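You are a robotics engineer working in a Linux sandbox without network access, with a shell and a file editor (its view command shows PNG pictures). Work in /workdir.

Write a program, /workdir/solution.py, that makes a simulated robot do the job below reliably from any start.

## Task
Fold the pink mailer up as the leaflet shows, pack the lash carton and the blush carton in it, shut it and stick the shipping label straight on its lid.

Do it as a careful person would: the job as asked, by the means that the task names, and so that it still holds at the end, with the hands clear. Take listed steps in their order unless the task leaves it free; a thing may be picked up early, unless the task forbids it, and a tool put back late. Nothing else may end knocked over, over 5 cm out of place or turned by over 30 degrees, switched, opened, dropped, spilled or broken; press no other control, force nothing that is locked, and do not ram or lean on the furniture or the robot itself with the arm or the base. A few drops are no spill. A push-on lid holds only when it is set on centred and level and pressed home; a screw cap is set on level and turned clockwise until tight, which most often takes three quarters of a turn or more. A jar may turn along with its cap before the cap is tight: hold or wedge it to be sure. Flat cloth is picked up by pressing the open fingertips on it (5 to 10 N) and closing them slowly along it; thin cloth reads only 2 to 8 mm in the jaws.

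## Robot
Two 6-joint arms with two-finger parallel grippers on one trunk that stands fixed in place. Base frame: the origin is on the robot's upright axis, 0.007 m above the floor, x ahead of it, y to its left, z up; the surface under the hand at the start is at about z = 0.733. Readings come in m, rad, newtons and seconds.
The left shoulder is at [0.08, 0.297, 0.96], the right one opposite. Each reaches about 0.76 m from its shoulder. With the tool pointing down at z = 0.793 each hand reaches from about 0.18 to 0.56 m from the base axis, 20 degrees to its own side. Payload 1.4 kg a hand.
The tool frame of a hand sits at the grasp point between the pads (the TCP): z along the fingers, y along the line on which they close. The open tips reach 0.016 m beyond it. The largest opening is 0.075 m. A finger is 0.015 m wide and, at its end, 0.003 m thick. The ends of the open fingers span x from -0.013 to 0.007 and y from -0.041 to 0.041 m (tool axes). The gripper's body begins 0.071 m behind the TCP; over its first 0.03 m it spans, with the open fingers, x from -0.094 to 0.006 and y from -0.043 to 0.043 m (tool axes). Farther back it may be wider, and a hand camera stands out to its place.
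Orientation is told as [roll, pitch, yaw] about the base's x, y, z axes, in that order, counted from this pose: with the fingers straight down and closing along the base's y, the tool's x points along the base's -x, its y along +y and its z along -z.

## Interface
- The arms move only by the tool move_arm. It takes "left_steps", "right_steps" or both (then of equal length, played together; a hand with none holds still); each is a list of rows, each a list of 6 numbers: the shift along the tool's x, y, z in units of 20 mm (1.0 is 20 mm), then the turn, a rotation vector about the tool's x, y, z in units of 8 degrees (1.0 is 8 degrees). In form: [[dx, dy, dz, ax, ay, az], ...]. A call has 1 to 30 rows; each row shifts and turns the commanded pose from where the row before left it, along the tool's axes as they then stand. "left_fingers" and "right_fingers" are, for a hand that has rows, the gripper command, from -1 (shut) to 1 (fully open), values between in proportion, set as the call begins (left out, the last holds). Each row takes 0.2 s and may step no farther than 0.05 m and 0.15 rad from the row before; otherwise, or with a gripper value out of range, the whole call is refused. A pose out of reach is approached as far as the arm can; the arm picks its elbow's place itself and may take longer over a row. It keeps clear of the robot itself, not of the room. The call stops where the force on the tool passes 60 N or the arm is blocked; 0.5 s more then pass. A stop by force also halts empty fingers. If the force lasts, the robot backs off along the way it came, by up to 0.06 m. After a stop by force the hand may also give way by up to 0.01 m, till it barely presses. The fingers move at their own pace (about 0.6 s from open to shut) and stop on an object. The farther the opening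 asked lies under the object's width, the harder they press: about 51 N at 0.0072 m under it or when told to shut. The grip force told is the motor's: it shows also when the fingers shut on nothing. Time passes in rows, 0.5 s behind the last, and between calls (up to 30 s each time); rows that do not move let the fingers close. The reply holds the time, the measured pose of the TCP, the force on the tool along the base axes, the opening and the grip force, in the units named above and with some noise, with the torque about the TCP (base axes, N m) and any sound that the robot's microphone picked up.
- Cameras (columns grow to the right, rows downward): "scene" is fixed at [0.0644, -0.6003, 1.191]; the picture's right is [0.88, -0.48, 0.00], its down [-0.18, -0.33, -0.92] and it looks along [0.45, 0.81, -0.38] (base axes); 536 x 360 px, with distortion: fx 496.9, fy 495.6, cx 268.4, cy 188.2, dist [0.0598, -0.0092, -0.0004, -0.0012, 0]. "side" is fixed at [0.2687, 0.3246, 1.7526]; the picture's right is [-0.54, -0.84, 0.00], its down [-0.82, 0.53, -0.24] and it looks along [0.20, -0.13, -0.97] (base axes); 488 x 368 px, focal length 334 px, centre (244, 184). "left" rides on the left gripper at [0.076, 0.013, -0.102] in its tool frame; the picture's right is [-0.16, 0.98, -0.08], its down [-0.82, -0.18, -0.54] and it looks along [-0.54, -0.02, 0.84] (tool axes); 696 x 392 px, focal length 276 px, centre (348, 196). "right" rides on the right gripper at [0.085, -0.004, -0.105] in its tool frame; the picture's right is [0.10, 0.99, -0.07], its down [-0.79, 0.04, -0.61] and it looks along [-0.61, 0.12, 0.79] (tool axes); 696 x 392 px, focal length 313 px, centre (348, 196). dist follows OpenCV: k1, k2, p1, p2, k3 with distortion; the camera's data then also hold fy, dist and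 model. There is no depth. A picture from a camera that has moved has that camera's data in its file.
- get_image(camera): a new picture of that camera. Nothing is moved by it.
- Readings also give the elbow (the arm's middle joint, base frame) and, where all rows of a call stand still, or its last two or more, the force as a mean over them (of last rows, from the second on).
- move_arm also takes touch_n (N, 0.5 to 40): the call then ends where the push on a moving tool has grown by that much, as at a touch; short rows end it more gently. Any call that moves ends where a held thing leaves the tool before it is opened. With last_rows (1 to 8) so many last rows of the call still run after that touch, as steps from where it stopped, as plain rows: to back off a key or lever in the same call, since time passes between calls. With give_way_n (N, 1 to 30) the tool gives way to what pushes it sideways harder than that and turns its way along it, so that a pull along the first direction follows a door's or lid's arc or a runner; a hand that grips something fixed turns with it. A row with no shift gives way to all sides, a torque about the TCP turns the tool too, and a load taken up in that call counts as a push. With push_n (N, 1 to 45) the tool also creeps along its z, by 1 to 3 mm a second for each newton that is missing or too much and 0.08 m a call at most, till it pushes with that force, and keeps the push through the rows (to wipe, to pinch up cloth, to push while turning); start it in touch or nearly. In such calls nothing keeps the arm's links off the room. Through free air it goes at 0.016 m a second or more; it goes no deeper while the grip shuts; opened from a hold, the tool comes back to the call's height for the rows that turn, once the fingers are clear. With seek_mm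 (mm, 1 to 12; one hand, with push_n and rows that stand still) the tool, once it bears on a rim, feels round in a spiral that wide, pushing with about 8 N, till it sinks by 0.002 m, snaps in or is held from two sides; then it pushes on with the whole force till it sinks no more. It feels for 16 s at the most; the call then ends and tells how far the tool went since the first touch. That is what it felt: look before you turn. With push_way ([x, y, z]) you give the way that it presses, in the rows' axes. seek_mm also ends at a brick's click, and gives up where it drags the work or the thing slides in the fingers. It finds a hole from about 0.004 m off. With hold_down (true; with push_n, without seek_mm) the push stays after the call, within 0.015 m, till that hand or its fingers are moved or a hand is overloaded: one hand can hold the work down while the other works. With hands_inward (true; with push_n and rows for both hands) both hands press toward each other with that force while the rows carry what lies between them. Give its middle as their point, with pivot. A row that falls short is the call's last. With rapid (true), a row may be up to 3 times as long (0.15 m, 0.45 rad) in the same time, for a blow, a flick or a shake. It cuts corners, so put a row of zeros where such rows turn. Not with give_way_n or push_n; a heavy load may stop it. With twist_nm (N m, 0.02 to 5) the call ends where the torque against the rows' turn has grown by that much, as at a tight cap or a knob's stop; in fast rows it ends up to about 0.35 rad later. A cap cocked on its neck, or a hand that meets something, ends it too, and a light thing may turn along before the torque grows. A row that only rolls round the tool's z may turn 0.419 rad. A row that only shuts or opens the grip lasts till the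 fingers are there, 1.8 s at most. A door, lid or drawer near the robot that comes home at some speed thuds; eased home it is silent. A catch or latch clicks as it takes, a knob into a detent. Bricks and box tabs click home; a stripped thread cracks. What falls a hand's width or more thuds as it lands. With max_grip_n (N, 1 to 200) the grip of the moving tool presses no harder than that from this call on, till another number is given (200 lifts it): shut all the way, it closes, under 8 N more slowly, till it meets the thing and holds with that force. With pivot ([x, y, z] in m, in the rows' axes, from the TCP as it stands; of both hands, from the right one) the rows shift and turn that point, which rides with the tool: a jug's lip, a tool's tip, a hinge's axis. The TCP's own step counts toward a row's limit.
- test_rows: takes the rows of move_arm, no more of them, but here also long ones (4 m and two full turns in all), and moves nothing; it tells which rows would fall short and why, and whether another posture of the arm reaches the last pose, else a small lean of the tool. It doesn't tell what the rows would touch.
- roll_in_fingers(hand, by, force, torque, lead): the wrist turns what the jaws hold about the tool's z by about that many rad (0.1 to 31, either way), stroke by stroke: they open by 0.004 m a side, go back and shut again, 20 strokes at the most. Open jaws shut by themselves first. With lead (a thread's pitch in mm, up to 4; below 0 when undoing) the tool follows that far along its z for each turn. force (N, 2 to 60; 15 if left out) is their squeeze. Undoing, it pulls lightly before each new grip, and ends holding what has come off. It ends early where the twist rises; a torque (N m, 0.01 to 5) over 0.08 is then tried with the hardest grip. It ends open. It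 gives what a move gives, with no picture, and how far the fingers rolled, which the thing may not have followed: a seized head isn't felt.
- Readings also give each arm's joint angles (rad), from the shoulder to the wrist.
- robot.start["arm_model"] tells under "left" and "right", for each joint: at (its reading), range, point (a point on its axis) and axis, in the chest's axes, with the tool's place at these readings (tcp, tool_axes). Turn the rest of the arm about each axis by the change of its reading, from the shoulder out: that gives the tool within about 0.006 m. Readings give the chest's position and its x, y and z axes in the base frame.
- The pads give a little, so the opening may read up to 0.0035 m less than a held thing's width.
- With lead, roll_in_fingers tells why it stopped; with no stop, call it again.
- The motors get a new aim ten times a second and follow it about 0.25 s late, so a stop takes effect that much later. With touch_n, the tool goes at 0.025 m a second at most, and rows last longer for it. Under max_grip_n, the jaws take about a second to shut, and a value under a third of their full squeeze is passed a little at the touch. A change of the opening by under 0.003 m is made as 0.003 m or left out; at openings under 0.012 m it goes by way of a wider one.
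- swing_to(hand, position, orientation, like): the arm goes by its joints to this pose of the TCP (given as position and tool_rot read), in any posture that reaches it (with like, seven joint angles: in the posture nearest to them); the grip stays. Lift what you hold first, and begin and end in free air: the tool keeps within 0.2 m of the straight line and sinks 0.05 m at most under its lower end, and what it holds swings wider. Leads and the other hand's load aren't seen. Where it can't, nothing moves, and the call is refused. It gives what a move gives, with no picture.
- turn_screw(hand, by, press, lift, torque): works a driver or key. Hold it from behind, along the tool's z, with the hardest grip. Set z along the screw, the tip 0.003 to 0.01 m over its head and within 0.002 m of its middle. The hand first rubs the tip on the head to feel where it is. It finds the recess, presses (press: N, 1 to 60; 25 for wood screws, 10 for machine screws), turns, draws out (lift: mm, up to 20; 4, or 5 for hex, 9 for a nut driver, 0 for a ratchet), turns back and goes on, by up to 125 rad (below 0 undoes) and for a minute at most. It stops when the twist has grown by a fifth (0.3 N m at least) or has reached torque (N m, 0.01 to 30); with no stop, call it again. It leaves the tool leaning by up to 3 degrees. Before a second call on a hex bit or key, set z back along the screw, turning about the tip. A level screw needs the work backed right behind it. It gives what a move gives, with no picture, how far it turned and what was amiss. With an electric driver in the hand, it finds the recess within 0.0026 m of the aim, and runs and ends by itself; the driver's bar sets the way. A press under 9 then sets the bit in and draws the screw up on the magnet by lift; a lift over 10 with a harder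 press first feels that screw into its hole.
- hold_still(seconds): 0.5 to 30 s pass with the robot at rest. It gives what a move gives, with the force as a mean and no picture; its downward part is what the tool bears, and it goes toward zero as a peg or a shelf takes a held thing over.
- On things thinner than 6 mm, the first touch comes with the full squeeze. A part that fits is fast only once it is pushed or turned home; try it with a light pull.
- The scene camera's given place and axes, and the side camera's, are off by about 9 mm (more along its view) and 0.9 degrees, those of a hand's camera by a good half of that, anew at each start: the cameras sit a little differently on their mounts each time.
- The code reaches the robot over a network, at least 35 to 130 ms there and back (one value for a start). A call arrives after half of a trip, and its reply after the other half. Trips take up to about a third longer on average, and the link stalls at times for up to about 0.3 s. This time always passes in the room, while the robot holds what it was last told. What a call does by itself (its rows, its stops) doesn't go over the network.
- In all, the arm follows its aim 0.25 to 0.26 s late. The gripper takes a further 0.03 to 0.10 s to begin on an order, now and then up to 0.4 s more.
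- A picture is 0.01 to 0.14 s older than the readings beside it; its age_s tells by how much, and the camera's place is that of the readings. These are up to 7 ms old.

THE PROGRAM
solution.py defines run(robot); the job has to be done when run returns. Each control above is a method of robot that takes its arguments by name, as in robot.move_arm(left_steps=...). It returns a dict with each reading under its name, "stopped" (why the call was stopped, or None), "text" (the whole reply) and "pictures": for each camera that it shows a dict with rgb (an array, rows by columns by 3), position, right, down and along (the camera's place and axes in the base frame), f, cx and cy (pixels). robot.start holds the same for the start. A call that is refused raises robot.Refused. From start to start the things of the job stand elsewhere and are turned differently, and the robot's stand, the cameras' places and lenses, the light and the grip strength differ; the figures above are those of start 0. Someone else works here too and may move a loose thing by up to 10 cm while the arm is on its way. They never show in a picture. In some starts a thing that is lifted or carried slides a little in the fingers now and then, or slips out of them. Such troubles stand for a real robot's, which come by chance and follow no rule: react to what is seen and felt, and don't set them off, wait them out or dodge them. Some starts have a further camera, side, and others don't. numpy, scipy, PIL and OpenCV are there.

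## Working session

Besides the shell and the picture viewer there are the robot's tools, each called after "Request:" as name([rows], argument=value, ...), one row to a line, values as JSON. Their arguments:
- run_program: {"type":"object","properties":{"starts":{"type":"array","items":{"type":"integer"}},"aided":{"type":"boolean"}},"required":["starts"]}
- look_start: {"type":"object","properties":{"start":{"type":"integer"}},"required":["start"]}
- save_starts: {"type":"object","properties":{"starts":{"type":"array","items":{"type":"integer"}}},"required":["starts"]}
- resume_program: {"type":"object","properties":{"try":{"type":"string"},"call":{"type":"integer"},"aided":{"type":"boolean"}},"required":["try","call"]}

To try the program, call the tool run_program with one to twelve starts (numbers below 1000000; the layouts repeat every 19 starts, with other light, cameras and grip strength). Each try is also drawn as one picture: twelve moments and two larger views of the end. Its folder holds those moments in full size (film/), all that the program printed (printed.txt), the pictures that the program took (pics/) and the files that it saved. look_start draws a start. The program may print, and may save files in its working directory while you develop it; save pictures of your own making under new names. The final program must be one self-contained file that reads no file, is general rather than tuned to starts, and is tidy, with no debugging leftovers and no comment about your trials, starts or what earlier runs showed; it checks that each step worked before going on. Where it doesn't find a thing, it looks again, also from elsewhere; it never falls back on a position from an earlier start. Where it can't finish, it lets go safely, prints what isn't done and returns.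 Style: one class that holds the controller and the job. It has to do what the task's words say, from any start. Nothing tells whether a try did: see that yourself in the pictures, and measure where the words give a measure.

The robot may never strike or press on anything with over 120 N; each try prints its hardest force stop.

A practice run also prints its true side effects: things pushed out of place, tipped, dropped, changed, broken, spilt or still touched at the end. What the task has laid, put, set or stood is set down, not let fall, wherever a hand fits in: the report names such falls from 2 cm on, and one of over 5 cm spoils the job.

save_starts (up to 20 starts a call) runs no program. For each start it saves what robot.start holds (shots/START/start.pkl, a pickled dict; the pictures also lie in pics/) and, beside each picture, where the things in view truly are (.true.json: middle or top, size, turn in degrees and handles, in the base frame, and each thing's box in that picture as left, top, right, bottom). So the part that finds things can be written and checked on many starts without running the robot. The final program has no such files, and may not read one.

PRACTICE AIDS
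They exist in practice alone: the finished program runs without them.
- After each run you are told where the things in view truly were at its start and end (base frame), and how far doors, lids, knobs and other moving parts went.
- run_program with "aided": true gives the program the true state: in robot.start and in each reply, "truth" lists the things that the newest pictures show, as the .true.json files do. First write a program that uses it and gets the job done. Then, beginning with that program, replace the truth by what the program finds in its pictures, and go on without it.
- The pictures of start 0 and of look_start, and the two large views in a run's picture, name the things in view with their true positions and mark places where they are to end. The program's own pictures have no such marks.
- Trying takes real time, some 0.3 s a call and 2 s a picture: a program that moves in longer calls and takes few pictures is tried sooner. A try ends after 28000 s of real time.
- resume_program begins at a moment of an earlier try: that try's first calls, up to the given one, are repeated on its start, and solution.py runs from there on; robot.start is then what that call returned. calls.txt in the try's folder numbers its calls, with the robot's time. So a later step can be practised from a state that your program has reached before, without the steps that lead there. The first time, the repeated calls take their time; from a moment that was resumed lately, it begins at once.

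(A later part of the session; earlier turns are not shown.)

```bash
cd /workdir && ./last.sh
```

```text
## runs/043_start9
resumed /workdir/runs/033_start9/state_37_front0.pkl
[38 50.9] flat l[-134 -91 16] F[-0 1 2] w0.0 box[0 0 0] -0 fw=18
[39 51.9] off l[-134 -90 47] F[ 1 3 -1] w0.0 box[0 0 0] -0 fw=18 lfe=10
[40 52.9] down l[-135 -93  5] F[0 2 3] w0.0 box[0 0 0] -0 
[41 53.8] off l[-134 -95 47] F[ 1 2 -2] w0.0 box[0 0 0] -0 fw=11 lfe=10
[43 60.4] down l[-134 -94  5] F[0 1 2] w0.0 box[0 0 0] -0 
[44 61.4] off l[-134 -96 46] F[-1 -0 -3] w0.0 box[0 0 0] -0 fw=9 lfe=9
[47 68.3] 45 l[-54 -94 33] F[-4 -9 1] w0.0 box[-3 10 0] -4 fw=36 lfe=9
[48 69.5] 100 l[-49 -49 54] F[-3 -7 -0] w0.0 box[-3 10 0] -4 fw=88 lfe=9
[49 70.3] 112 l[-48 -40 49] F[-1 -5 2] w0.0 box[-3 10 0] -4 fw=99 lfe=9
[50 71.1] 124 l[-49 -41 34] F[-0 -5 1] w0.0 box[-3 10 0] -4 fw=102 lfe=9
[51 71.9] 140 l[-55 -44 8] F[-1 -7 2] w0.0 box[-4 14 0] -6 fw=72 lfe=9
[53 79.5] off l[ -38 -102 109] F[ 2 4 -3] w0.0 box[-4 14 0] -6 fw=51 lfe=9
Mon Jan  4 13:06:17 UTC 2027
```

```bash
cd /workdir && cat > dev/e13.py <<'E'
def experiment(j,tag):
    pass
def run(robot):
    for c in ('left','right','scene','side'):
        cv2.imwrite(c+'_x.png',robot.get_image(camera=c)['pictures'][c]['rgb'][...,::-1])
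E
./build.sh dev/e13.py
```

```text
(no output)
```

Request:
resume_program(try="043_start9", call=50)

```text
start 9: the program ran to its end; ended at 72 s after 4 calls; force stops 0; side effects: order box is still touched; order box front is still touched; picture: runs/044_start9/film.png
truly, at the start (base frame, m): pink mailer middle [0.439, 0.037, 0.74], turned -90.0 degrees; lash carton middle [0.579, 0.375, 0.748], turned 176.0 degrees; pink mailer inside top [0.443, 0.037, 0.742], turned -90.0 degrees; blush carton middle [0.628, 0.262, 0.748], turned -131.0 degrees; shipping label middle [0.562, -0.211, 0.814], turned -124.0 degrees; pink mailer right front ear middle [0.353, -0.083, 0.74], turned to -0.0 degrees (shut 90.0, open 0.0); pink mailer right outer wall middle [0.44, -0.093, 0.74], turned to -0.0 degrees (shut 90.0, open 0.0); pink mailer right wall top middle [0.44, -0.128, 0.74], turned to 0.0 degrees (shut 90.0, open 0.0); pink mailer right inner wall middle [0.44, -0.162, 0.74], turned to 0.0 degrees (shut 90.0, open 0.0); pink mailer front wall middle [0.352, 0.037, 0.74], turned to 0.0 degrees (shut 90.0, open 0.0); pink mailer right back ear middle [0.526, -0.083, 0.74], turned to 0.0 degrees (shut 90.0, open 0.0); pink mailer back wall middle [0.528, 0.037, 0.74], turned to -0.0 degrees (shut 90.0, open 0.0); pink mailer left front ear middle [0.353, 0.157, 0.74], turned to -0.0 degrees (shut 90.0, open 0.0); label feeder middle [0.596, -0.234, 0.776], turned -124.0 degrees; pink mailer left outer wall middle [0.439, 0.167, 0.74], turned to -0.0 degrees (shut 90.0, open 0.0); pink mailer right lid wing middle [0.614, -0.073, 0.74], turned to 0.0 degrees (shut 90.0, open 0.0)
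truly, at the end (base frame, m): pink mailer middle [0.452, 0.04, 0.74], turned -94.0 degrees; lash carton middle [0.579, 0.375, 0.748], turned 176.0 degrees; pink mailer inside top [0.456, 0.04, 0.742], turned -94.0 degrees; blush carton middle [0.628, 0.262, 0.748], turned -131.0 degrees; shipping label middle [0.562, -0.211, 0.814], turned -124.0 degrees; pink mailer front wall middle [0.403, 0.044, 0.771], turned to 102.1 degrees (shut 90.0, open 0.0); pink mailer back wall middle [0.54, 0.034, 0.741], turned to 0.0 degrees (shut 90.0, open 0.0); pink mailer left front ear middle [0.415, 0.163, 0.769], turned to 9.3 degrees (shut 90.0, open 0.0); pink mailer left outer wall middle [0.462, 0.17, 0.74], turned to -0.0 degrees (shut 90.0, open 0.0); pink mailer right outer wall middle [0.443, -0.089, 0.741], turned to 0.1 degrees (shut 90.0, open 0.0); pink mailer right back ear middle [0.53, -0.086, 0.741], turned to 0.1 degrees (shut 90.0, open 0.0); pink mailer right front ear middle [0.393, -0.076, 0.77], turned to 0.0 degrees (shut 90.0, open 0.0); pink mailer left wall top middle [0.465, 0.205, 0.741], turned to 0.1 degrees (shut 90.0, open 0.0); pink mailer right wall top middle [0.44, -0.124, 0.741], turned to -0.0 degrees (shut 90.0, open 0.0); pink mailer left back ear middle [0.548, 0.153, 0.741], turned to 0.0 degrees (shut 90.0, open 0.0); pink mailer lid middle [0.626, 0.027, 0.741], turned to -0.0 degrees (shut 90.0, open 0.0)
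truly, parts that move: pink mailer right front ear turns from 90 (shut) to 0 (open) degrees: -0 at the start, -0 to -0 on the way, 0 at the end; pink mailer right outer wall turns from 90 (shut) to 0 (open) degrees: -0 at the start, -0 to 0.1 on the way, 0.1 at the end; pink mailer right wall top turns from 90 (shut) to 0 (open) degrees: 0 at the start, 0 to 0 on the way, -0 at the end; pink mailer right inner wall turns from 90 (shut) to 0 (open) degrees: 0 at the start, 0 to 0 on the way, 0 at the end; pink mailer front wall turns from 90 (shut) to 0 (open) degrees: 0 at the start, 0 to 102.1 on the way, 102.1 at the end; pink mailer right back ear turns from 90 (shut) to 0 (open) degrees: 0 at the start, 0 to 0.1 on the way, 0.1 at the end; pink mailer back wall turns from 90 (shut) to 0 (open) degrees: -0 at the start, -0 to -0 on the way, 0 at the end; pink mailer left front ear turns from 90 (shut) to 0 (open) degrees: -0 at the start, -1.4 to 24.1 on the way, 9.3 at the end
```

```bash
cd /workdir && python3 - <<'E'
import cv2,numpy as np
r=lambda c: cv2.imread(f'runs/044_start9/{c}_x.png')
a=np.hstack([r('left'),r('right')]); b=np.hstack([cv2.resize(r('scene')[170:330,120:404],(696,392),interpolation=cv2.INTER_CUBIC),cv2.resize(r('side')[100:260,110:394],(696,392),interpolation=cv2.INTER_CUBIC)])
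cv2.imwrite('v/a.png',np.vstack([a,b]))
E
```

```text
(no output)
```

View /workdir/v/a.png

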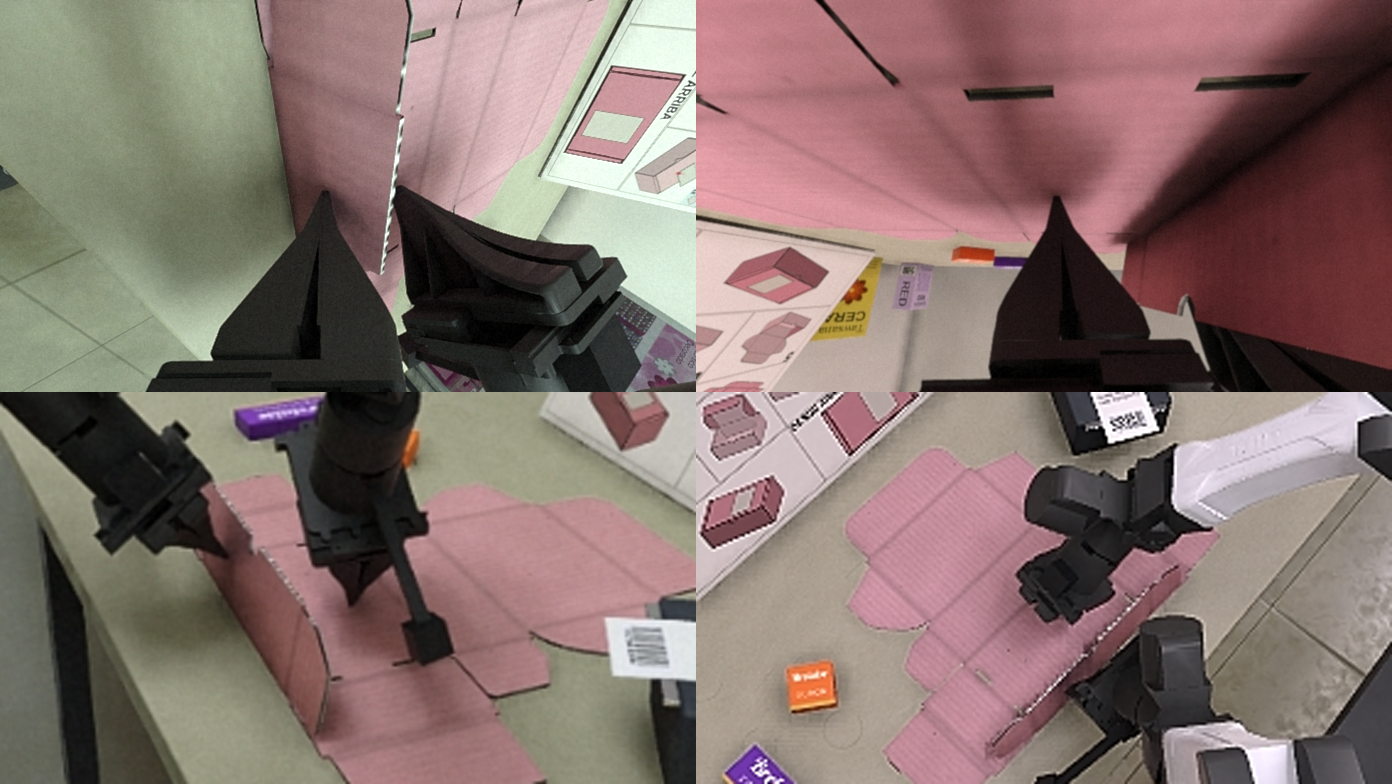

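```bash
cd /workdir && python3 - <<'E'
p='rep.py'; s=open(p).read()
s=s.replace("for x in(xb,6.5) for y in(0,t)]) for i in range(4)]+[box(-95,-58,0,s*12,-56,-42)]","for x in(xb,6.5) for y in(.5,t)]) for i in range(4)]+[box(-95,-58,s*.5,s*12,-56,-42),np.array([(x,s*y,z) for z,xb in((15.8,-5.8),(-21,-20)) for x in(xb,6.3) for y in(0,1)])]")
s=s.replace("g(H+['tip','fing','fin','fin','fin'][i],V,'pad')","g(H+['tip','fing','fin','fin','fin','pad'][i],V,['arm','pad'][i==5])").replace('friction=".6" priority','friction="{muf}" priority').replace("mu=.9,","mu=.9,muf=.5,jf=1.5,").replace("{[.35,.35,.35,.08,.04,.04][i]}","{jf*[.35,.35,.35,.08,.04,.04][i]}")
open(p,'w').write(s)
E
./build.sh dev/e10.py dev/chain.py && python3 rep.py n=9 k=2 | tail -9;  python3 rep.py front0 n=9 k=1 muf=.35 nokeep=1
```

```text
[14 21.0] seen box[-2 14 -0] 5 fw=16 lfe=18 | R.tip>floor:7 L.pad>left_front_ear:1
[16 27.2] 45 l[-35 -85 41] F[ 0 -4 -7] w0.0 box[-0 0 -0] -0 fw=58 lfe=18 | R.tip>floor:15 L.tip>front:4 L.fing>front:5
[17 28.3] 100 l[-35 -55 50] F[-1 -9 -0] w0.0 box[-0 0 -0] -0 fw=96 lfe=18 | R.tip>floor:15 L.tip>front:6 GHOST:2
[18 29.0] 112 l[-35 -53 49] F[ -3 -17 8] w0.0 box[-0 1 -0] -0 fw=97 lfe=18 | GHOST:1 R.tip>floor:8 L.tip>front:14 R.slider>front:7
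[19 29.7] 124 l[-34 -49 42] F[ -3 -18 11] w0.0 box[ 1 5 -0] -3 fw=97 lfe=18 | R.tip>floor:15 L.tip>front:16 R.slider>front:10
[20 30.4] 140 l[-42 -44 10] F[-1 -9 2] w0.0 box[ 3 14 -0] -6 fw=72 lfe=18 | R.tip>floor:24 L.tip>front:16 R.slider>front:7 L.fin>front:2
[22 37.3] off l[ -38 -100 110] F[-1 2 -3] w0.0 box[ 2 15 -0] -6 fw=50 lfe=18 | R.tip>floor:19 L.tip>front:7 L.fin>front:1
[23 37.3] seen box[ 2 15 -0] -6 fw=50 lfe=18 | 
took 5 s
[2 27.2] 45 l[-35 -85 41] F[ 0 -4 -6] w0.0 box[-0 1 -0] -0 fw=58 lfe=18 | R.tip>floor:15 L.tip>front:4 L.fing>front:5
[3 28.3] 100 l[-36 -53 52] F[-1 -9 1] w0.0 box[-0 1 -0] -0 fw=97 lfe=18 | R.tip>floor:15 L.tip>front:8 GHOST:2 R.slider>front:2
[4 29.0] 112 l[-35 -54 47] F[ -3 -16 7] w0.0 box[-0 1 -0] -0 fw=97 lfe=18 | GHOST:1 R.tip>floor:15 L.tip>front:13 R.slider>front:6
[5 29.7] 124 l[-33 -54 34] F[ -2 -16 8] w0.0 box[-0 2 -0] -1 fw=97 lfe=18 | R.tip>floor:14 L.tip>front:14 R.slider>front:6
[6 30.4] 140 l[-43 -48 7] F[ -1 -10 2] w0.0 box[-0 11 -0] -4 fw=74 lfe=18 | R.tip>floor:38 L.tip>front:14 R.slider>front:3 L.fin>front:1
[8 37.3] off l[ -38 -100 110] F[-1 2 -3] w0.0 box[-1 12 -0] -4 fw=49 lfe=18 | R.tip>floor:17 L.tip>front:6 L.fin>front:2
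[9 37.3] seen box[-1 12 -0] -4 fw=49 lfe=18 | 
took 2 s
```

```bash
cd /workdir && python3 - <<'E'
p='src/e_fold.py'; s=open(p).read()
s=s.replace('''slant(42, 68), (-1, 0, 0), frame''','''slant(40, np.interp(angle, (20, 70, 110), (55, 20, 0))), slant(90, np.interp(angle, (20, 70), (-150, -110))), frame''')
open(p,'w').write(s)
E
sed -i "s/0,20,slant(36,10),slant(90,-170),26)/10,24,slant(32,5),slant(90,-175),26)/" dev/e10.py;./build.sh dev/e10.py dev/chain.py && python3 rep.py n=9 k=2
```

```text
[3 5.8] hold r[-7 25 6] F[ 0 1 27] w0.0 box[-0 0 -0] -0 | R.tip>floor:10
[5 10.2] V True l[-134 -82 38] F[-9 -4 3] w0.0 box[ 0 0 -0] 0 lfe=45 | R.tip>floor:15 L.tip>table:5 L.tip>left_front_ear:6
[7 13.6] before l[-148 -88 22] F[1 1 3] w30.0 box[ 0 0 -0] 0 lfe=17 | R.tip>floor:15 L.tip>left_front_ear:3
[8 14.5] in l[-128 -87 24] F[-4 2 3] w30.0 box[ 0 0 -0] 0 lfe=20 | R.tip>floor:15 L.pad>left_front_ear:1
[9 15.4] under l[-107 -88 28] F[-4 3 -2] w30.1 box[ 0 0 -0] 0 lfe=39 | R.tip>floor:15 L.pad>left_front_ear:1
[10 16.3] grip l[-113 -90 19] F[ 0 -0 1] w2.3 box[ 2 -0 -0] 1 lfe=41 | R.tip>floor:44 L.pad>left_front_ear:52 L.tip>left_front_ear:40 L.fing>left_front_ear:24
[11 18.6] 50 l[-111 -64 40] F[ 1 -5 -1] w2.2 box[ 2 9 -0] 4 fw=43 lfe=45 | R.tip>floor:42 L.pad>left_front_ear:70 L.tip>left_front_ear:9 L.fing>left_front_ear:26
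[12 19.9] 22 l[-111 -79 32] F[ 0 4 -3] w2.3 box[ 2 10 -0] 4 fw=17 lfe=43 | L.pad>left_front_ear:25 L.fing>left_front_ear:12 R.tip>floor:21
[14 21.2] seen box[ 2 10 -0] 4 fw=16 lfe=18 | R.tip>floor:15 L.pad>left_front_ear:1
[16 27.0] 45 l[-25 -80 49] F[ 2 -6 -2] w0.0 box[-0 0 -0] -0 fw=74 lfe=18 | R.tip>floor:15 L.tip>front:10
[17 28.9] 100 l[-25 -44 85] F[ -5 -18 11] w0.0 box[ 0 0 -0] -0 fw=41 lfe=18 | R.tip>floor:31 L.tip>front:4 L.fin>R.slider:17
[18 29.6] 112 l[-23 -44 89] F[ -8 -22 16] w0.0 box[ 0 0 -0] -0 fw=41 lfe=18 | R.tip>floor:40 L.fin>R.slider:22
[19 30.3] 124 l[-24 -40 90] F[-10 -23 20] w0.0 box[ 1 0 -0] -0 fw=41 lfe=18 | R.tip>floor:45 L.fin>R.slider:25
[20 31.0] 140 l[-58 2 16] F[ 0 -0 -0] w0.0 box[ 6 3 -0] 0 fw=41 lfe=18 | R.tip>floor:57 L.fin>R.slider:31
[22 38.1] off l[ -36 -103 109] F[ 2 -1 -2] w0.0 box[ 6 3 -0] 0 fw=41 lfe=18 | R.tip>floor:18
[23 38.1] seen box[ 6 3 -0] 0 fw=41 lfe=18 | 
took 6 s
```

```bash
cd /workdir && python3 - <<'E'
p='rep.py'; s=open(p).read()
s=s.replace("np.array([(x,s*y,z) for z,xb in((15.8,-5.8),(-21,-20)) for x in(xb,6.3) for y in(0,1)])","np.array([(x,s*y,z) for z,xb,t in((15.5,-5.5,1.6),(-21,-20,7)) for x in(xb,6) for y in(0,t)])").replace("for y in(.5,t)","for y in(1,t)")
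open(p,'w').write(s)
E
cat > opt.py <<'E'
"""clearance-based design of hand orientations (dev only)"""
import os; os.environ['SOL']='/workdir/lib.py'
from lib import *
import rep
from scipy.spatial import cKDTree,ConvexHull
def cloud(V,step=9):
    P=[]
    for t in ConvexHull(V).simplices:
        a,b,c=V[t]; n=int(max(np.linalg.norm(b-a),np.linalg.norm(c-a),np.linalg.norm(c-b))/step)+1
        P+=[a+(b-a)*i/n+(c-a)*k/n for i in range(n+1) for k in range(n+1-i)]
    P=np.r_[V,P]; return P[np.unique((P/step*1.2).round(),axis=0,return_index=True)[1]]
PARTS=[(f,n,cloud(V,9 if f==6 else 16)) for f in (6,3,2) for n,V in rep.ARM[f]]
FING={s:np.concatenate([cloud(V,7) for V in rep.finger(s)[:5]]) for s in(-1,1)}
NAMES=np.array(sum([[n]*len(P) for f,n,P in PARTS],[])+['finger']*(len(FING[1])+len(FING[-1])))
TIPS=np.r_[np.zeros(sum(len(p[2]) for p in PARTS),bool),FING[-1][:,2]>-4,FING[1][:,2]>-4]
def points(h,tool,w=0):
    q,m=arm_joints(h,tool); F=arm_frames(h,q)
    return np.concatenate([carry(F[f],P) for f,n,P in PARTS]+[carry(F[6],FING[s]+[0,s*w/2,0]) for s in(-1,1)]),F,m
def J(B):
    j=MailerJob.__new__(MailerJob); j.box=B; j.table=B[2,3]; return j
def BX(x,y,d): return level_pose(x,y,740,(d-90)*DEG)
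def pgap(P,frame,half):
    b=np.abs(carry(invert(frame),P))-half; d=np.linalg.norm(np.maximum(b,0),axis=1)+np.minimum(b.max(1),0); i=d.argmin(); return d[i],i
RECT={n:(np.min(c[3],0),np.max(c[3],0)) for n,c in PANELS.items()}
def margins(B,spots,angles,touch=None,widths=None,blocks=()):
    """dict name -> margin (mm-ish).  touch: hand -> panels that the whole finger may touch"""
    M={}; P={}; G={}; fr=folded(angles)
    for h,(tip,push) in spots.items():
        w=(widths or {}).get(h,0); P[h],F,m=points(h,tip@pose(-TIP),w); H=h[0]; M[H+' reach']=m/DEG*2
        q=arm_joints(h,F[6])[0]; Jm=joint_torques(F,tip[:3,3],np.eye(3)); g=q+Jm@push*(1+GIVE)/STIFFNESS
        G[h],FG,mg=points(h,arm_frames(h,g)[6],w); M[H+' greach']=min((g-LOW).min(),(HIGH-g).min(),mg)/DEG*2+6; M[H+' body']=min(body_gap(F),body_gap(FG))*.6
        if push.any(): M[H+' stiff']=np.linalg.eigvalsh(Jm.T@(Jm/STIFFNESS[:,None]))[0]*25
        Q,N=P[h][~TIPS],NAMES[~TIPS]; i=Q[:,2].argmin(); M[f'{H} {N[i]}>table']=Q[i,2]-B[2,3]+(8 if N[i]=='finger' else 0)
        low=Q[:,2]<B[2,3]+260; Q,N=Q[low],N[low]
        for n,(lo,hi) in RECT.items():
            if abs(fr[n][2,2]-1)<1e-6 and abs(fr[n][2,3])<1: continue
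            k=N!='finger' if n in (touch or {}).get(h,()) else slice(None)
            d,i=pgap(Q[k],B@fr[n]@pose((*(lo+hi)/2,1.35)),np.array((*(hi-lo)/2,1.35))); M[f'{H} {N[k][i]}>{n}']=d
        for name,f,half in blocks: d,i=pgap(Q,f,half); M[f'{H} {N[i]}>{name}']=d
    if len(P)==2:
        for tag,X in(('arms',P),('ghost',G)):
            d,k=cKDTree(X['right']).query(X['left'],distance_upper_bound=45); i=d.argmin()
            if np.isfinite(d[i]): M[f'{tag} {NAMES[i]}>{NAMES[k[i]]}']=d[i]-3-.15*(d<7).sum()
    return M
def worst(scenes):
    W={}
    for i,s in enumerate(scenes):
        for k,v in margins(*s).items():
            if v<W.get(k,(99,))[0]: W[k]=(v,i)
    return sorted(W.items(),key=lambda kv:kv[1])
def show(scenes,n=6): print('  '+', '.join(f'{k} {v:.0f}@{i}' for k,(v,i) in worst(scenes)[:n]))
def optimise(make,x0,sd,iters=12,pop=24,seed=0,pen=None,soft=4):
    rng=np.random.default_rng(seed); x=np.array(x0,float); sd=np.array(sd,float)
    def score(x): v=np.array([v for _,(v,_) in worst(make(x))]); return -soft*np.log(np.exp(-v/soft).sum())-(pen(x) if pen else 0)
    best=(score(x),x)
    for it in range(iters):
        X=x+sd*rng.normal(size=(pop,len(x))); S=np.array([score(p) for p in X]); X,S=np.r_[X,[best[1]]],np.r_[S,best[0]]; o=np.argsort(-S)[:max(3,pop//5)]
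        best=(S[o[0]],X[o[0]]); sd=.65*sd+.35*np.sqrt(((X[o]-x)**2).mean(0)); x=X[o].mean(0)
    print(best[1].round().astype(int).tolist(),round(best[0])); show(make(best[1])); return best[1]
E
cat > t15.py <<'E'
from opt import *
import sys
Bs=[BX(435,40,0),BX(445,130,10)]
def make(x):
    S=[]
    for B in Bs:
        j=J(B)
        for a,F in ((80,7),(110,6),(140,7)):
            fr=folded({'front':a})['front']; p=fr[:3,:3]@[0,0,F]
            S.append((B,dict(left=j.near('left',carry(fr,(x[0],-108,-2)),slant(x[1],x[2]),slant(90,x[3]),p),right=j.near('right',(x[4],x[5],4),slant(x[6],x[7]),slant(90,x[8]),(0,-.8*p[1],-24))),{'front':a},{'left':['front']}))
    return S
for s,x0 in enumerate(([-45,35,20,-100,0,24,30,5,-175],[-45,35,30,-120,0,24,30,5,-100])): optimise(make,x0,[10,10,25,35,15,8,8,20,35],seed=s,pen=lambda x:max(0,abs(x[0]+x[4])-45)*.3+max(0,x[5]-45))
E
time python3 t15.py
```

```text
[-40, 43, 22, -69, -1, 24, 33, 1, -197] 9
  r slider>front 12@5, l stiff 14@3, l finger>left front ear 16@3, r reach 18@3, arms finger>finger 24@2, r finger>table 26@3
[-53, 37, 16, -109, 20, 31, 32, 31, -94] 8
  r cam>front 12@3, r reach 14@3, l stiff 16@3, r slider>front 16@2, l finger>left front ear 19@3, r stiff 25@0
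real	0m17.875s
user	0m17.995s
sys	0m0.059s
```

```bash
cd /workdir && python3 - <<'E'
p='src/e_fold.py'; s=open(p).read()
a=s.index('            return self.near("left", carry(frame, (-36'); b=s.index('        self.move(fingers={"left": 0}, speed=200, left=[point(50, 120)')
s=s[:a]+'''            lean, heading, camera = (np.interp(angle, (20, 70), pair) for pair in ((40, 43), (50, 22), (-110, -72)))
            return self.near("left", carry(frame, (-40, -56.5 - radius, -2)), slant(lean, heading), slant(90, camera), frame[:3, :3] @ [0, press, pull])
'''+s[b:]
open(p,'w').write(s)
E
sed -i "s/10,24,slant(32,5),slant(90,-175),26)/0,26,slant(32,2),slant(90,-192),25)/" dev/e10.py;./build.sh dev/e10.py dev/chain.py && python3 rep.py n=9 k=2
```

```text
[3 6.2] hold r[ 4 28 6] F[ 0 1 26] w0.0 box[-0 0 -0] -0 | R.tip>floor:30
[5 10.6] V True l[-134 -82 38] F[-9 -4 3] w0.0 box[ 0 0 -0] 0 lfe=45 | R.tip>floor:27 L.tip>table:5 L.tip>left_front_ear:6
[7 14.0] before l[-148 -88 22] F[1 1 3] w30.0 box[ 0 0 -0] 0 lfe=17 | R.tip>floor:26 L.tip>left_front_ear:3
[8 14.9] in l[-128 -87 24] F[-4 2 3] w30.0 box[ 0 0 -0] 0 lfe=20 | R.tip>floor:26 L.pad>left_front_ear:0
[9 15.8] under l[-107 -88 28] F[-4 3 -2] w30.1 box[ 0 0 -0] 0 lfe=39 | R.tip>floor:26 L.pad>left_front_ear:1
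[10 16.7] grip l[-113 -91 19] F[-0 -1 2] w2.3 box[ 0 0 -0] 1 lfe=41 | R.tip>floor:27 L.pad>left_front_ear:52 L.fing>left_front_ear:29
[11 19.0] 50 l[-113 -61 43] F[-1 -2 0] w2.1 box[-11 30 -0] 10 fw=36 lfe=49 | R.tip>floor:72 L.pad>left_front_ear:70 L.fing>left_front_ear:5
[12 20.3] 22 l[-113 -80 31] F[-0 2 -1] w2.2 box[-17 34 -0] 12 fw=10 lfe=45 | R.tip>floor:57 L.pad>left_front_ear:54
[14 21.6] seen box[-17 34 -0] 12 fw=13 lfe=19 | R.tip>floor:28 L.pad>left_front_ear:1
[16 26.2] 45 l[ -36 -114 34] F[ -2 -12 1] w0.0 box[ 0 1 -0] -1 fw=31 lfe=19 | R.tip>floor:28 L.tip>front:11
[17 27.7] 100 l[-49 -13 62] F[-0 -4 1] w0.0 box[ 0 1 -0] -1 fw=13 lfe=19 | R.tip>floor:28 L.tip>front:10
[18 28.4] 112 l[-52 -8 53] F[-0 -4 1] w0.0 box[ 0 1 -0] -1 fw=13 lfe=19 | R.tip>floor:28
[19 29.1] 124 l[-55 -4 41] F[-0 -4 1] w0.0 box[ 0 1 -0] -1 fw=13 lfe=19 | R.tip>floor:28
[20 29.8] 140 l[-62 0 19] F[-0 -4 1] w0.0 box[ 0 1 -0] -1 fw=13 lfe=19 | R.tip>floor:28
[22 36.7] off l[ -40 -102 109] F[ 1 -1 -3] w0.0 box[ 0 1 -0] -1 fw=13 lfe=19 | R.tip>floor:28
[23 36.7] seen box[ 0 1 -0] -1 fw=13 lfe=19 | 
took 5 s
```

```bash
cd /workdir && sed -i 's/-min(51,max_grip_n)/-min(25,max_grip_n)/; s/iterations="30" tolerance="1e-6"/iterations="60" tolerance="1e-9"/' rep.py && python3 rep.py n=9 k=2 | tail -12
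```

```text
[10 16.7] grip l[-114 -89 19] F[ 1 -1 2] w2.4 box[ 0 0 -0] 0 lfe=42 | R.tip>floor:26 L.pad>left_front_ear:18
[11 19.0] 50 l[-115 -62 36] F[ 0 -5 -1] w2.2 box[ 0 1 -0] -1 fw=47 lfe=43 | R.tip>floor:45 L.pad>left_front_ear:43
[12 20.3] 22 l[-114 -77 29] F[-1 4 -2] w2.4 box[ 1 1 -0] -0 fw=21 lfe=42 | R.tip>floor:30 L.pad>left_front_ear:23
[14 21.6] seen box[ 1 1 -0] -0 fw=18 lfe=18 | R.tip>floor:27 L.pad>left_front_ear:1
[16 26.2] 45 l[ -33 -108 39] F[ -3 -13 2] w0.0 box[ 0 0 -0] -0 fw=44 lfe=18 | R.tip>floor:27 left_GUARD:99 L.tip>front:12
[17 27.7] 100 l[-49 -18 62] F[ 1 -4 1] w0.0 box[ 1 1 -0] 0 fw=43 lfe=18 | R.tip>floor:28 L.tip>front:12
[18 28.4] 112 l[-51 -12 54] F[ 1 -4 1] w0.0 box[ 1 1 -0] 0 fw=43 lfe=18 | R.tip>floor:27
[19 29.1] 124 l[-53 -8 42] F[ 1 -4 1] w0.0 box[ 1 1 -0] -0 fw=43 lfe=18 | R.tip>floor:27
[20 29.8] 140 l[-60 -2 21] F[ 1 -4 1] w0.0 box[ 1 1 -0] -0 fw=43 lfe=18 | R.tip>floor:27
[22 36.7] off l[ -39 -103 109] F[ 2 -1 -3] w0.0 box[ 1 0 -0] -0 fw=43 lfe=18 | R.tip>floor:27
[23 36.7] seen box[ 1 0 -0] -0 fw=43 lfe=18 | 
took 5 s
```

Request:
resume_program(try="008_start9", call=23, aided=true)

```text
start 9: the program ran to its end; ended at 51 s after 15 calls; force stops 0; side effects: order box is still touched; picture: runs/045_start9/film.png
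truly, at the start (base frame, m): pink mailer middle [0.439, 0.037, 0.74], turned -90.0 degrees; lash carton middle [0.579, 0.375, 0.748], turned 176.0 degrees; pink mailer inside top [0.443, 0.037, 0.742], turned -90.0 degrees; blush carton middle [0.628, 0.262, 0.748], turned -131.0 degrees; shipping label middle [0.562, -0.211, 0.814], turned -124.0 degrees; pink mailer right front ear middle [0.353, -0.083, 0.74], turned to -0.0 degrees (shut 90.0, open 0.0); pink mailer right outer wall middle [0.44, -0.093, 0.74], turned to -0.0 degrees (shut 90.0, open 0.0); pink mailer right wall top middle [0.44, -0.128, 0.74], turned to 0.0 degrees (shut 90.0, open 0.0); pink mailer right inner wall middle [0.44, -0.162, 0.74], turned to 0.0 degrees (shut 90.0, open 0.0); pink mailer front wall middle [0.352, 0.037, 0.74], turned to 0.0 degrees (shut 90.0, open 0.0); pink mailer right back ear middle [0.526, -0.083, 0.74], turned to 0.0 degrees (shut 90.0, open 0.0); pink mailer back wall middle [0.528, 0.037, 0.74], turned to -0.0 degrees (shut 90.0, open 0.0); pink mailer left front ear middle [0.353, 0.157, 0.74], turned to -0.0 degrees (shut 90.0, open 0.0); label feeder middle [0.596, -0.234, 0.776], turned -124.0 degrees; pink mailer left outer wall middle [0.439, 0.167, 0.74], turned to -0.0 degrees (shut 90.0, open 0.0); pink mailer right lid wing middle [0.614, -0.073, 0.74], turned to 0.0 degrees (shut 90.0, open 0.0)
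truly, at the end (base frame, m): pink mailer middle [0.443, 0.038, 0.74], turned -90.0 degrees; lash carton middle [0.579, 0.375, 0.748], turned 176.0 degrees; pink mailer inside top [0.447, 0.038, 0.742], turned -90.0 degrees; blush carton middle [0.628, 0.262, 0.748], turned -131.0 degrees; shipping label middle [0.562, -0.211, 0.814], turned -124.0 degrees; pink mailer back wall middle [0.531, 0.038, 0.74], turned to 0.0 degrees (shut 90.0, open 0.0); pink mailer front wall middle [0.357, 0.038, 0.752], turned to 21.8 degrees (shut 90.0, open 0.0); pink mailer left front ear middle [0.362, 0.155, 0.761], turned to 24.7 degrees (shut 90.0, open 0.0); pink mailer right outer wall middle [0.443, -0.092, 0.741], turned to 0.0 degrees (shut 90.0, open 0.0); pink mailer right back ear middle [0.529, -0.082, 0.741], turned to 0.1 degrees (shut 90.0, open 0.0); pink mailer lid middle [0.617, 0.038, 0.741], turned to 0.0 degrees (shut 90.0, open 0.0); pink mailer left back ear middle [0.529, 0.158, 0.741], turned to 0.0 degrees (shut 90.0, open 0.0); pink mailer left outer wall middle [0.443, 0.168, 0.741], turned to 0.0 degrees (shut 90.0, open 0.0); pink mailer right wall top middle [0.443, -0.127, 0.741], turned to 0.0 degrees (shut 90.0, open 0.0); pink mailer right front ear middle [0.358, -0.082, 0.752], turned to 0.0 degrees (shut 90.0, open 0.0); pink mailer right lid wing middle [0.617, -0.073, 0.741], turned to 0.0 degrees (shut 90.0, open 0.0)
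truly, parts that move: pink mailer right front ear turns from 90 (shut) to 0 (open) degrees: -0 at the start, -0 to -0 on the way, 0 at the end; pink mailer right outer wall turns from 90 (shut) to 0 (open) degrees: -0 at the start, -0 to 0.1 on the way, 0 at the end; pink mailer right wall top turns from 90 (shut) to 0 (open) degrees: 0 at the start, 0 to 0 on the way, 0 at the end; pink mailer right inner wall turns from 90 (shut) to 0 (open) degrees: 0 at the start, 0 to 0 on the way, 0 at the end; pink mailer front wall turns from 90 (shut) to 0 (open) degrees: 0 at the start, 0 to 49.6 on the way, 21.8 at the end; pink mailer right back ear turns from 90 (shut) to 0 (open) degrees: 0 at the start, 0 to 0.1 on the way, 0.1 at the end; pink mailer back wall turns from 90 (shut) to 0 (open) degrees: -0 at the start, -0 to -0 on the way, 0 at the end; pink mailer left front ear turns from 90 (shut) to 0 (open) degrees: -0 at the start, -0 to 46.8 on the way, 24.7 at the end
```

```bash
cd /workdir && ./last.sh
```

```text
## runs/045_start9
resumed /workdir/runs/008_start9/state_23_cal.pkl
[26 31.7] hold r[ 1 29 8] F[ 1 -2 29] w0.0 box[-1 1 0] -0 
[28 36.4] V True l[-130 -83 41] F[-5 -0 2] w0.0 box[-1 1 0] -0 lfe=47
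[30 40.0] before l[-149 -90 22] F[ 1 -0 2] w30.0 box[-1 1 0] -0 lfe=19
[31 41.0] in l[-126 -90 24] F[-1 0 1] w30.0 box[-1 1 0] -0 lfe=21
[32 42.0] under l[-106 -93 28] F[-2 0 -0] w30.1 box[0 2 0] -0 lfe=40
[33 43.0] grip l[-113 -91 20] F[-3 -1 5] w2.2 box[0 3 0] 0 lfe=41
[34 45.4] 50 l[-115 -63 41] F[-0 -5 -1] w2.1 box[-1 4 0] -0 fw=50 lfe=42
[35 46.8] 22 l[-114 -80 32] F[-2 2 1] w2.1 box[-1 4 0] -0 fw=23 lfe=42
[37 48.5] seen box[-1 4 0] -0 fw=22 lfe=25
== state 37 front0
   ! 38 50.6 ["left hand out of reach, approached as far as the arm can: row 7 (row 7: the arm would meet the robot's body; short by 0.012 m and 0.105 rad)"]
send:404 <move:384 <fold_front_wall:660 <experiment:792 RuntimeError('a move fell short (out of reach)')
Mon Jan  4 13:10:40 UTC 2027
```

```bash
cd /workdir && sed -i 's/np.interp(angle, (20, 70), pair) for pair in ((40, 43), (50, 22), (-110, -72)))/np.interp(late or angle, (70, 92), pair) for pair in ((42, 43), (68, 22), (-180, -80)))/; s/def point(angle, radius=50, pull=0, press=0):/def point(angle, radius=50, pull=0, press=0, late=0):/; s/point(85), point(60, 60), point(70, 120)/point(85, late=99), point(66, 60, late=99), point(80, 120, late=99)/' src/e_fold.py && ./build.sh dev/e10.py dev/chain.py && python3 rep.py front0 n=9 k=1
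```

```text
[2 28.0] 45 l[-39 -85 41] F[ 1 -4 -7] w0.0 box[ 0 1 -0] -0 fw=58 lfe=18 | R.tip>floor:31 L.tip>front:5 L.fing>front:5
[3 32.3] 100 l[-50 -17 62] F[ 1 -4 1] w0.0 box[ 0 1 -0] -0 fw=50 lfe=18 | R.tip>floor:28 L.tip>front:7
[4 33.0] 112 l[-51 -11 54] F[ 1 -4 1] w0.0 box[ 0 1 -0] -0 fw=50 lfe=18 | R.tip>floor:27
[5 33.7] 124 l[-53 -7 43] F[ 1 -4 1] w0.0 box[ 0 1 -0] -0 fw=50 lfe=18 | R.tip>floor:27
[6 34.4] 140 l[-60 -2 21] F[ 1 -4 1] w0.0 box[ 0 0 -0] -0 fw=50 lfe=18 | R.tip>floor:27
[8 41.3] off l[-41 -81 116] F[-0 -0 -2] w0.0 box[ 0 0 -0] -0 fw=50 lfe=18 | R.tip>floor:27
[9 41.3] seen box[ 0 0 -0] -0 fw=50 lfe=18 | 
took 2 s
```

Request:
resume_program(try="045_start9", call=37, aided=true)

```text
start 9: the program ran to its end; ended at 123 s after 33 calls; force stops 0; side effects: order box right inner is still touched; picture: runs/046_start9/film.png
truly, at the start (base frame, m): pink mailer middle [0.439, 0.037, 0.74], turned -90.0 degrees; lash carton middle [0.579, 0.375, 0.748], turned 176.0 degrees; pink mailer inside top [0.443, 0.037, 0.742], turned -90.0 degrees; blush carton middle [0.628, 0.262, 0.748], turned -131.0 degrees; shipping label middle [0.562, -0.211, 0.814], turned -124.0 degrees; pink mailer right front ear middle [0.353, -0.083, 0.74], turned to -0.0 degrees (shut 90.0, open 0.0); pink mailer right outer wall middle [0.44, -0.093, 0.74], turned to -0.0 degrees (shut 90.0, open 0.0); pink mailer right wall top middle [0.44, -0.128, 0.74], turned to 0.0 degrees (shut 90.0, open 0.0); pink mailer right inner wall middle [0.44, -0.162, 0.74], turned to 0.0 degrees (shut 90.0, open 0.0); pink mailer front wall middle [0.352, 0.037, 0.74], turned to 0.0 degrees (shut 90.0, open 0.0); pink mailer right back ear middle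 [0.526, -0.083, 0.74], turned to 0.0 degrees (shut 90.0, open 0.0); pink mailer back wall middle [0.528, 0.037, 0.74], turned to -0.0 degrees (shut 90.0, open 0.0); pink mailer left front ear middle [0.353, 0.157, 0.74], turned to -0.0 degrees (shut 90.0, open 0.0); label feeder middle [0.596, -0.234, 0.776], turned -124.0 degrees; pink mailer left outer wall middle [0.439, 0.167, 0.74], turned to -0.0 degrees (shut 90.0, open 0.0); pink mailer right lid wing middle [0.614, -0.073, 0.74], turned to 0.0 degrees (shut 90.0, open 0.0)
truly, at the end (base frame, m): pink mailer middle [0.44, 0.039, 0.741], turned -88.0 degrees; pink mailer inside top [0.444, 0.039, 0.742], turned -88.0 degrees; shipping label middle [0.562, -0.211, 0.814], turned -124.0 degrees; pink mailer right inner wall middle [0.445, -0.16, 0.74], turned to 0.4 degrees (shut 90.0, open 0.0); pink mailer right wall top middle [0.444, -0.126, 0.74], turned to -0.4 degrees (shut 90.0, open 0.0); pink mailer right outer wall middle [0.444, -0.091, 0.741], turned to 0.0 degrees (shut 90.0, open 0.0); pink mailer right front ear middle [0.381, -0.082, 0.77], turned to -0.9 degrees (shut 90.0, open 0.0); pink mailer left lid wing middle [0.518, 0.151, 0.856], turned to 8.3 degrees (shut 90.0, open 0.0); pink mailer right back ear middle [0.508, -0.079, 0.77], turned to -1.4 degrees (shut 90.0, open 0.0); pink mailer left back ear middle [0.497, 0.16, 0.771], turned to 8.3 degrees (shut 90.0, open 0.0); pink mailer right lid wing middle [0.526, -0.069, 0.856], turned to 1.2 degrees (shut 90.0, open 0.0); pink mailer tuck flap middle [0.542, 0.042, 0.936], turned to 0.0 degrees (shut 90.0, open 0.0); pink mailer lid middle [0.524, 0.041, 0.855], turned to 1.3 degrees (shut 90.0, open 0.0); pink mailer left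 inner wall middle [0.435, 0.238, 0.742], turned to 1.2 degrees (shut 90.0, open 0.0); pink mailer left wall top middle [0.436, 0.204, 0.741], turned to 1.3 degrees (shut 90.0, open 0.0); pink mailer left outer wall middle [0.437, 0.169, 0.741], turned to -0.0 degrees (shut 90.0, open 0.0)
truly, parts that move: pink mailer right front ear turns from 90 (shut) to 0 (open) degrees: -0 at the start, -7 to -0 on the way, -0.9 at the end; pink mailer right outer wall turns from 90 (shut) to 0 (open) degrees: -0 at the start, -0 to 1.8 on the way, 0 at the end; pink mailer right wall top turns from 90 (shut) to 0 (open) degrees: 0 at the start, -0.4 to 0 on the way, -0.4 at the end; pink mailer right inner wall turns from 90 (shut) to 0 (open) degrees: 0 at the start, 0 to 0.4 on the way, 0.4 at the end; pink mailer front wall turns from 90 (shut) to 0 (open) degrees: 0 at the start, 0 to 138.3 on the way, 80.1 at the end; pink mailer right back ear turns from 90 (shut) to 0 (open) degrees: 0 at the start, -1.5 to 1.4 on the way, -1.4 at the end; pink mailer back wall turns from 90 (shut) to 0 (open) degrees: -0 at the start, -0 to 94.7 on the way, 76.1 at the end; pink mailer left front ear turns from 90 (shut) to 0 (open) degrees: -0 at the start, -8.3 to 46.8 on the way, 2.1 at the end
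```

```bash
cd /workdir && ./last.sh
```

```text
## runs/046_start9
resumed /workdir/runs/045_start9/state_37_front0.pkl
[39 55.2] 45 l[-48 -86 39] F[ 3 1 -8] w0.0 box[-1 3 1] -2 fw=54 lfe=25
[40 59.7] 100 l[-38 -56 61] F[-1 -9 5] w0.0 box[-1 3 0] -2 fw=96 lfe=24
[41 60.5] 112 l[-38 -56 61] F[ -2 -13 9] w0.0 box[-1 3 1] -2 fw=96 lfe=24
[42 61.3] 124 l[-37 -49 63] F[ -3 -11 12] w0.0 box[-1 3 2] -2 tilt1 fw=103 lfe=24 low=-4 lwt=3
[43 62.1] 140 l[-43 -23 35] F[-0 -7 3] w0.0 box[-2 4 0] -2 fw=138 lfe=-6 rfe=-6
[45 69.7] off l[-42 -82 118] F[-1 -2 -2] w0.0 box[-2 4 0] -3 fw=80
[46 69.7] seen box[-2 4 0] -3 fw=80
== state 46 front
[49 76.8] V True l[-131 80 42] F[-9 -8 3] w0.0 box[0 0 0] 0 fw=80 lbe=46
[51 80.4] before l[-145 89 20] F[-1 7 -2] w30.0 box[0 0 0] -0 fw=80 lbe=19
[52 81.4] in l[-123 88 18] F[-1 3 -0] w30.0 box[-0 1 0] -0 fw=80 lbe=20
[53 82.3] under l[-103 87 25] F[-3 6 -2] w30.1 box[-0 1 0] -0 fw=80 lbe=38
[54 83.4] grip l[-115 89 17] F[ 1 -10 2] w2.1 box[-0 1 0] -0 fw=80 lbe=43
[55 85.6] 50 l[-110 67 29] F[-0 4 -1] w2.1 box[-0 1 0] -0 bw=42 fw=80 lbe=41
[56 86.8] 22 l[-111 76 25] F[ 1 -0 -4] w2.1 box[-0 1 0] 0 bw=22 fw=80 lbe=42
[58 88.6] seen box[-0 1 0] 0 bw=15 fw=80 lbe=23
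== state 58 back0
[59 94.1] hold r[-5 3 7] F[ 7 -7 29] w0.0 box[-0 1 0] -0 bw=14 fw=80 lbe=23
[60 96.1] in l[-104 188 26] F[ 0 -9 2] w40.0 box[-0 1 0] -0 bw=14 fw=80 lbe=23
[61 97.7] 28 l[-77 170 64] F[-1 1 -1] w40.3 box[-1 3 0] -1 bw=28 fw=80 lbe=22 llw=14
[62 100.5] 96 l[-77 30 119] F[-2 6 -0] w40.2 box[-1 3 0] -1 bw=95 fw=80 lbe=22 llw=8 l=5
[63 103.1] 50 l[-73 140 106] F[ 1 -8 2] w14.4 box[-1 3 0] -1 bw=54 fw=80 lbe=22 llw=16
[64 107.8] hold r[198 -22 3] F[ 2 -8 36] w0.0 box[ 2 -3 4] 2 tilt2 bw=49 lbe=22 llw=11
[65 110.2] 100 l[-77 28 121] F[ 1 -2 -0] w14.4 box[ 2 -5 1] 3 bw=95 lbe=22 llw=8 l=5
[66 113.0] 145 l[-78 -49 72] F[-1 0 6] w14.4 box[ 1 -8 1] 4 llw=8 l=9
[70 123.1] seen box[ 1 -8 1] 4 lbe=8 llw=8
== state 70 back
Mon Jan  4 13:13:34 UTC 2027
```

```bash
cd /workdir && sed -i 's/point(45, 49, 7, 1)/point(45, 47, 7, 2)/; s/\[point(a, 52, 7, 0) for a in (65, 85, 100)\]/[point(70, 46, 6, 2), point(92, 45, 5, 2), point(100, 46, 6, 1)]/; s/point(112, 52, 7)/point(112, 48, 6)/; s/point(124, 52, 7)/point(124, 50, 7)/' src/e_fold.py && ./build.sh dev/e10.py dev/chain.py && python3 rep.py front0 n=9 | grep -E "100|seen" | cut -c1-200; cat > t15.py <<'E'
from opt import *
Bs=[('left',BX(435,40,0)),('left',BX(445,130,10)),('right',BX(430,120,-20)),('right',BX(440,60,0))]
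A={'front':80,'back':78}
def earspot(j,h,wall,a,o,F=3):
    w=1 if wall=='back' else -1; fr=folded({**A,f'left {wall} ear':a})[f'left {wall} ear']
    return j.near(h,carry(fr,(-95-38,w*90,-4)),slant(o[0],o[1]),slant(90,o[2]),fr[:3,:3]@[0,0,F])
def hold(j,h,x,p=(0,0,0)): return j.near(OTHER[h],(x[0],x[1],4),slant(x[2],x[3]),slant(90,x[4]),(0,0,-20))
if __name__=='__main__':
  for x0 in ([-40,0,35,40,-100],[-40,0,25,20,-160]): H=optimise(lambda x:[(B,{OTHER[h]:hold(J(B),h,x)},{**A,'left outer':90*(h=='right'),'left top':90*(h=='right'),'left inner':90*(h=='right')},None,None,[('work',B@pose((-SIDE[h]*110,0,150)),np.array([90,60,120]))]) for h,B in Bs],x0,[15,8,8,20,30],pen=lambda x:max(0,-x[0]-55))
  for wall in('front','back'):
    def make(x): return [(B,{h:earspot(J(B),h,wall,a,x[:3]+(x[3:]-x[:3])*a/135),OTHER[h]:hold(J(B),h,H)},{**A,f'{h} {wall} ear':a},{h:[f'{h} {wall} ear']}) for h,B in Bs for a in(0,60,135)]
    optimise(make,[25,30,-135]*2,[10,25,30]*2,iters=8,pen=lambda x:abs(x[2]-x[5])*.05)
E
time python3 t15.py
```

```text
[3 32.5] 100 l[-34 -49 54] F[ 2 -9 3] w0.0 box[ 0 1 -0] -0 fw=105 lfe=18 | R.tip>floor:27 L.tip>front:6 L.fing>front:2
[9 41.5] seen box[-0 3 -0] -1 fw=79 lfe=18 | 
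[21 58.2] seen box[-0 1 -0] 0 bw=12 fw=79 lbe=17 lfe=18 | R.tip>floor:26 L.pad>left_back_ear:2
[28 78.7] 100 l[-81 26 118] F[-3 6 0] w14.1 box[ 9 -29 0] 14 bw=79 fw=79 lbe=17 lfe=18 l=5 | L.pad>lid:3 L.fin>left_wing:2 R.tip>right_inner:17 L.pad>left_wing:2 L.fing>left_wing:2 L.slider>left_wing:
[33 90.4] seen box[ 10 -12 0] 9 bw=71 fw=79 lbe=17 lfe=18 | L.fin>left_wing:3 L.pad>left_wing:3 R.tip>right_inner:17 L.pad>lid:1
[-12, -5, 31, 55, -91] 5
  l slider>left inner 12@2, r slider>work 12@0, l slider>work 12@3, l slider>left top 12@2, l slider>front 17@2, r slider>front 17@0
[-36, -4, 32, 9, -179] -1
  r finger>work 5@0, l finger>work 5@3, l slider>left inner 8@2, l slider>left top 9@2, l j5>left wing 11@2, l j5>lid 11@2
[22, 19, -106, 20, 36, -106] 4
  l j5>left wing 11@6, l j5>lid 11@6, l slider>front 13@6, r slider>front 13@0, l j5>tuck 13@6, l stiff 18@3
[46, 60, -172, 38, 24, -174] 3
  l j5>left wing 11@6, l j5>lid 11@6, l stiff 11@3, l slider>front 13@6, r slider>front 13@0, l j5>tuck 13@6
real	0m39.478s
user	0m39.518s
sys	0m0.067s
```

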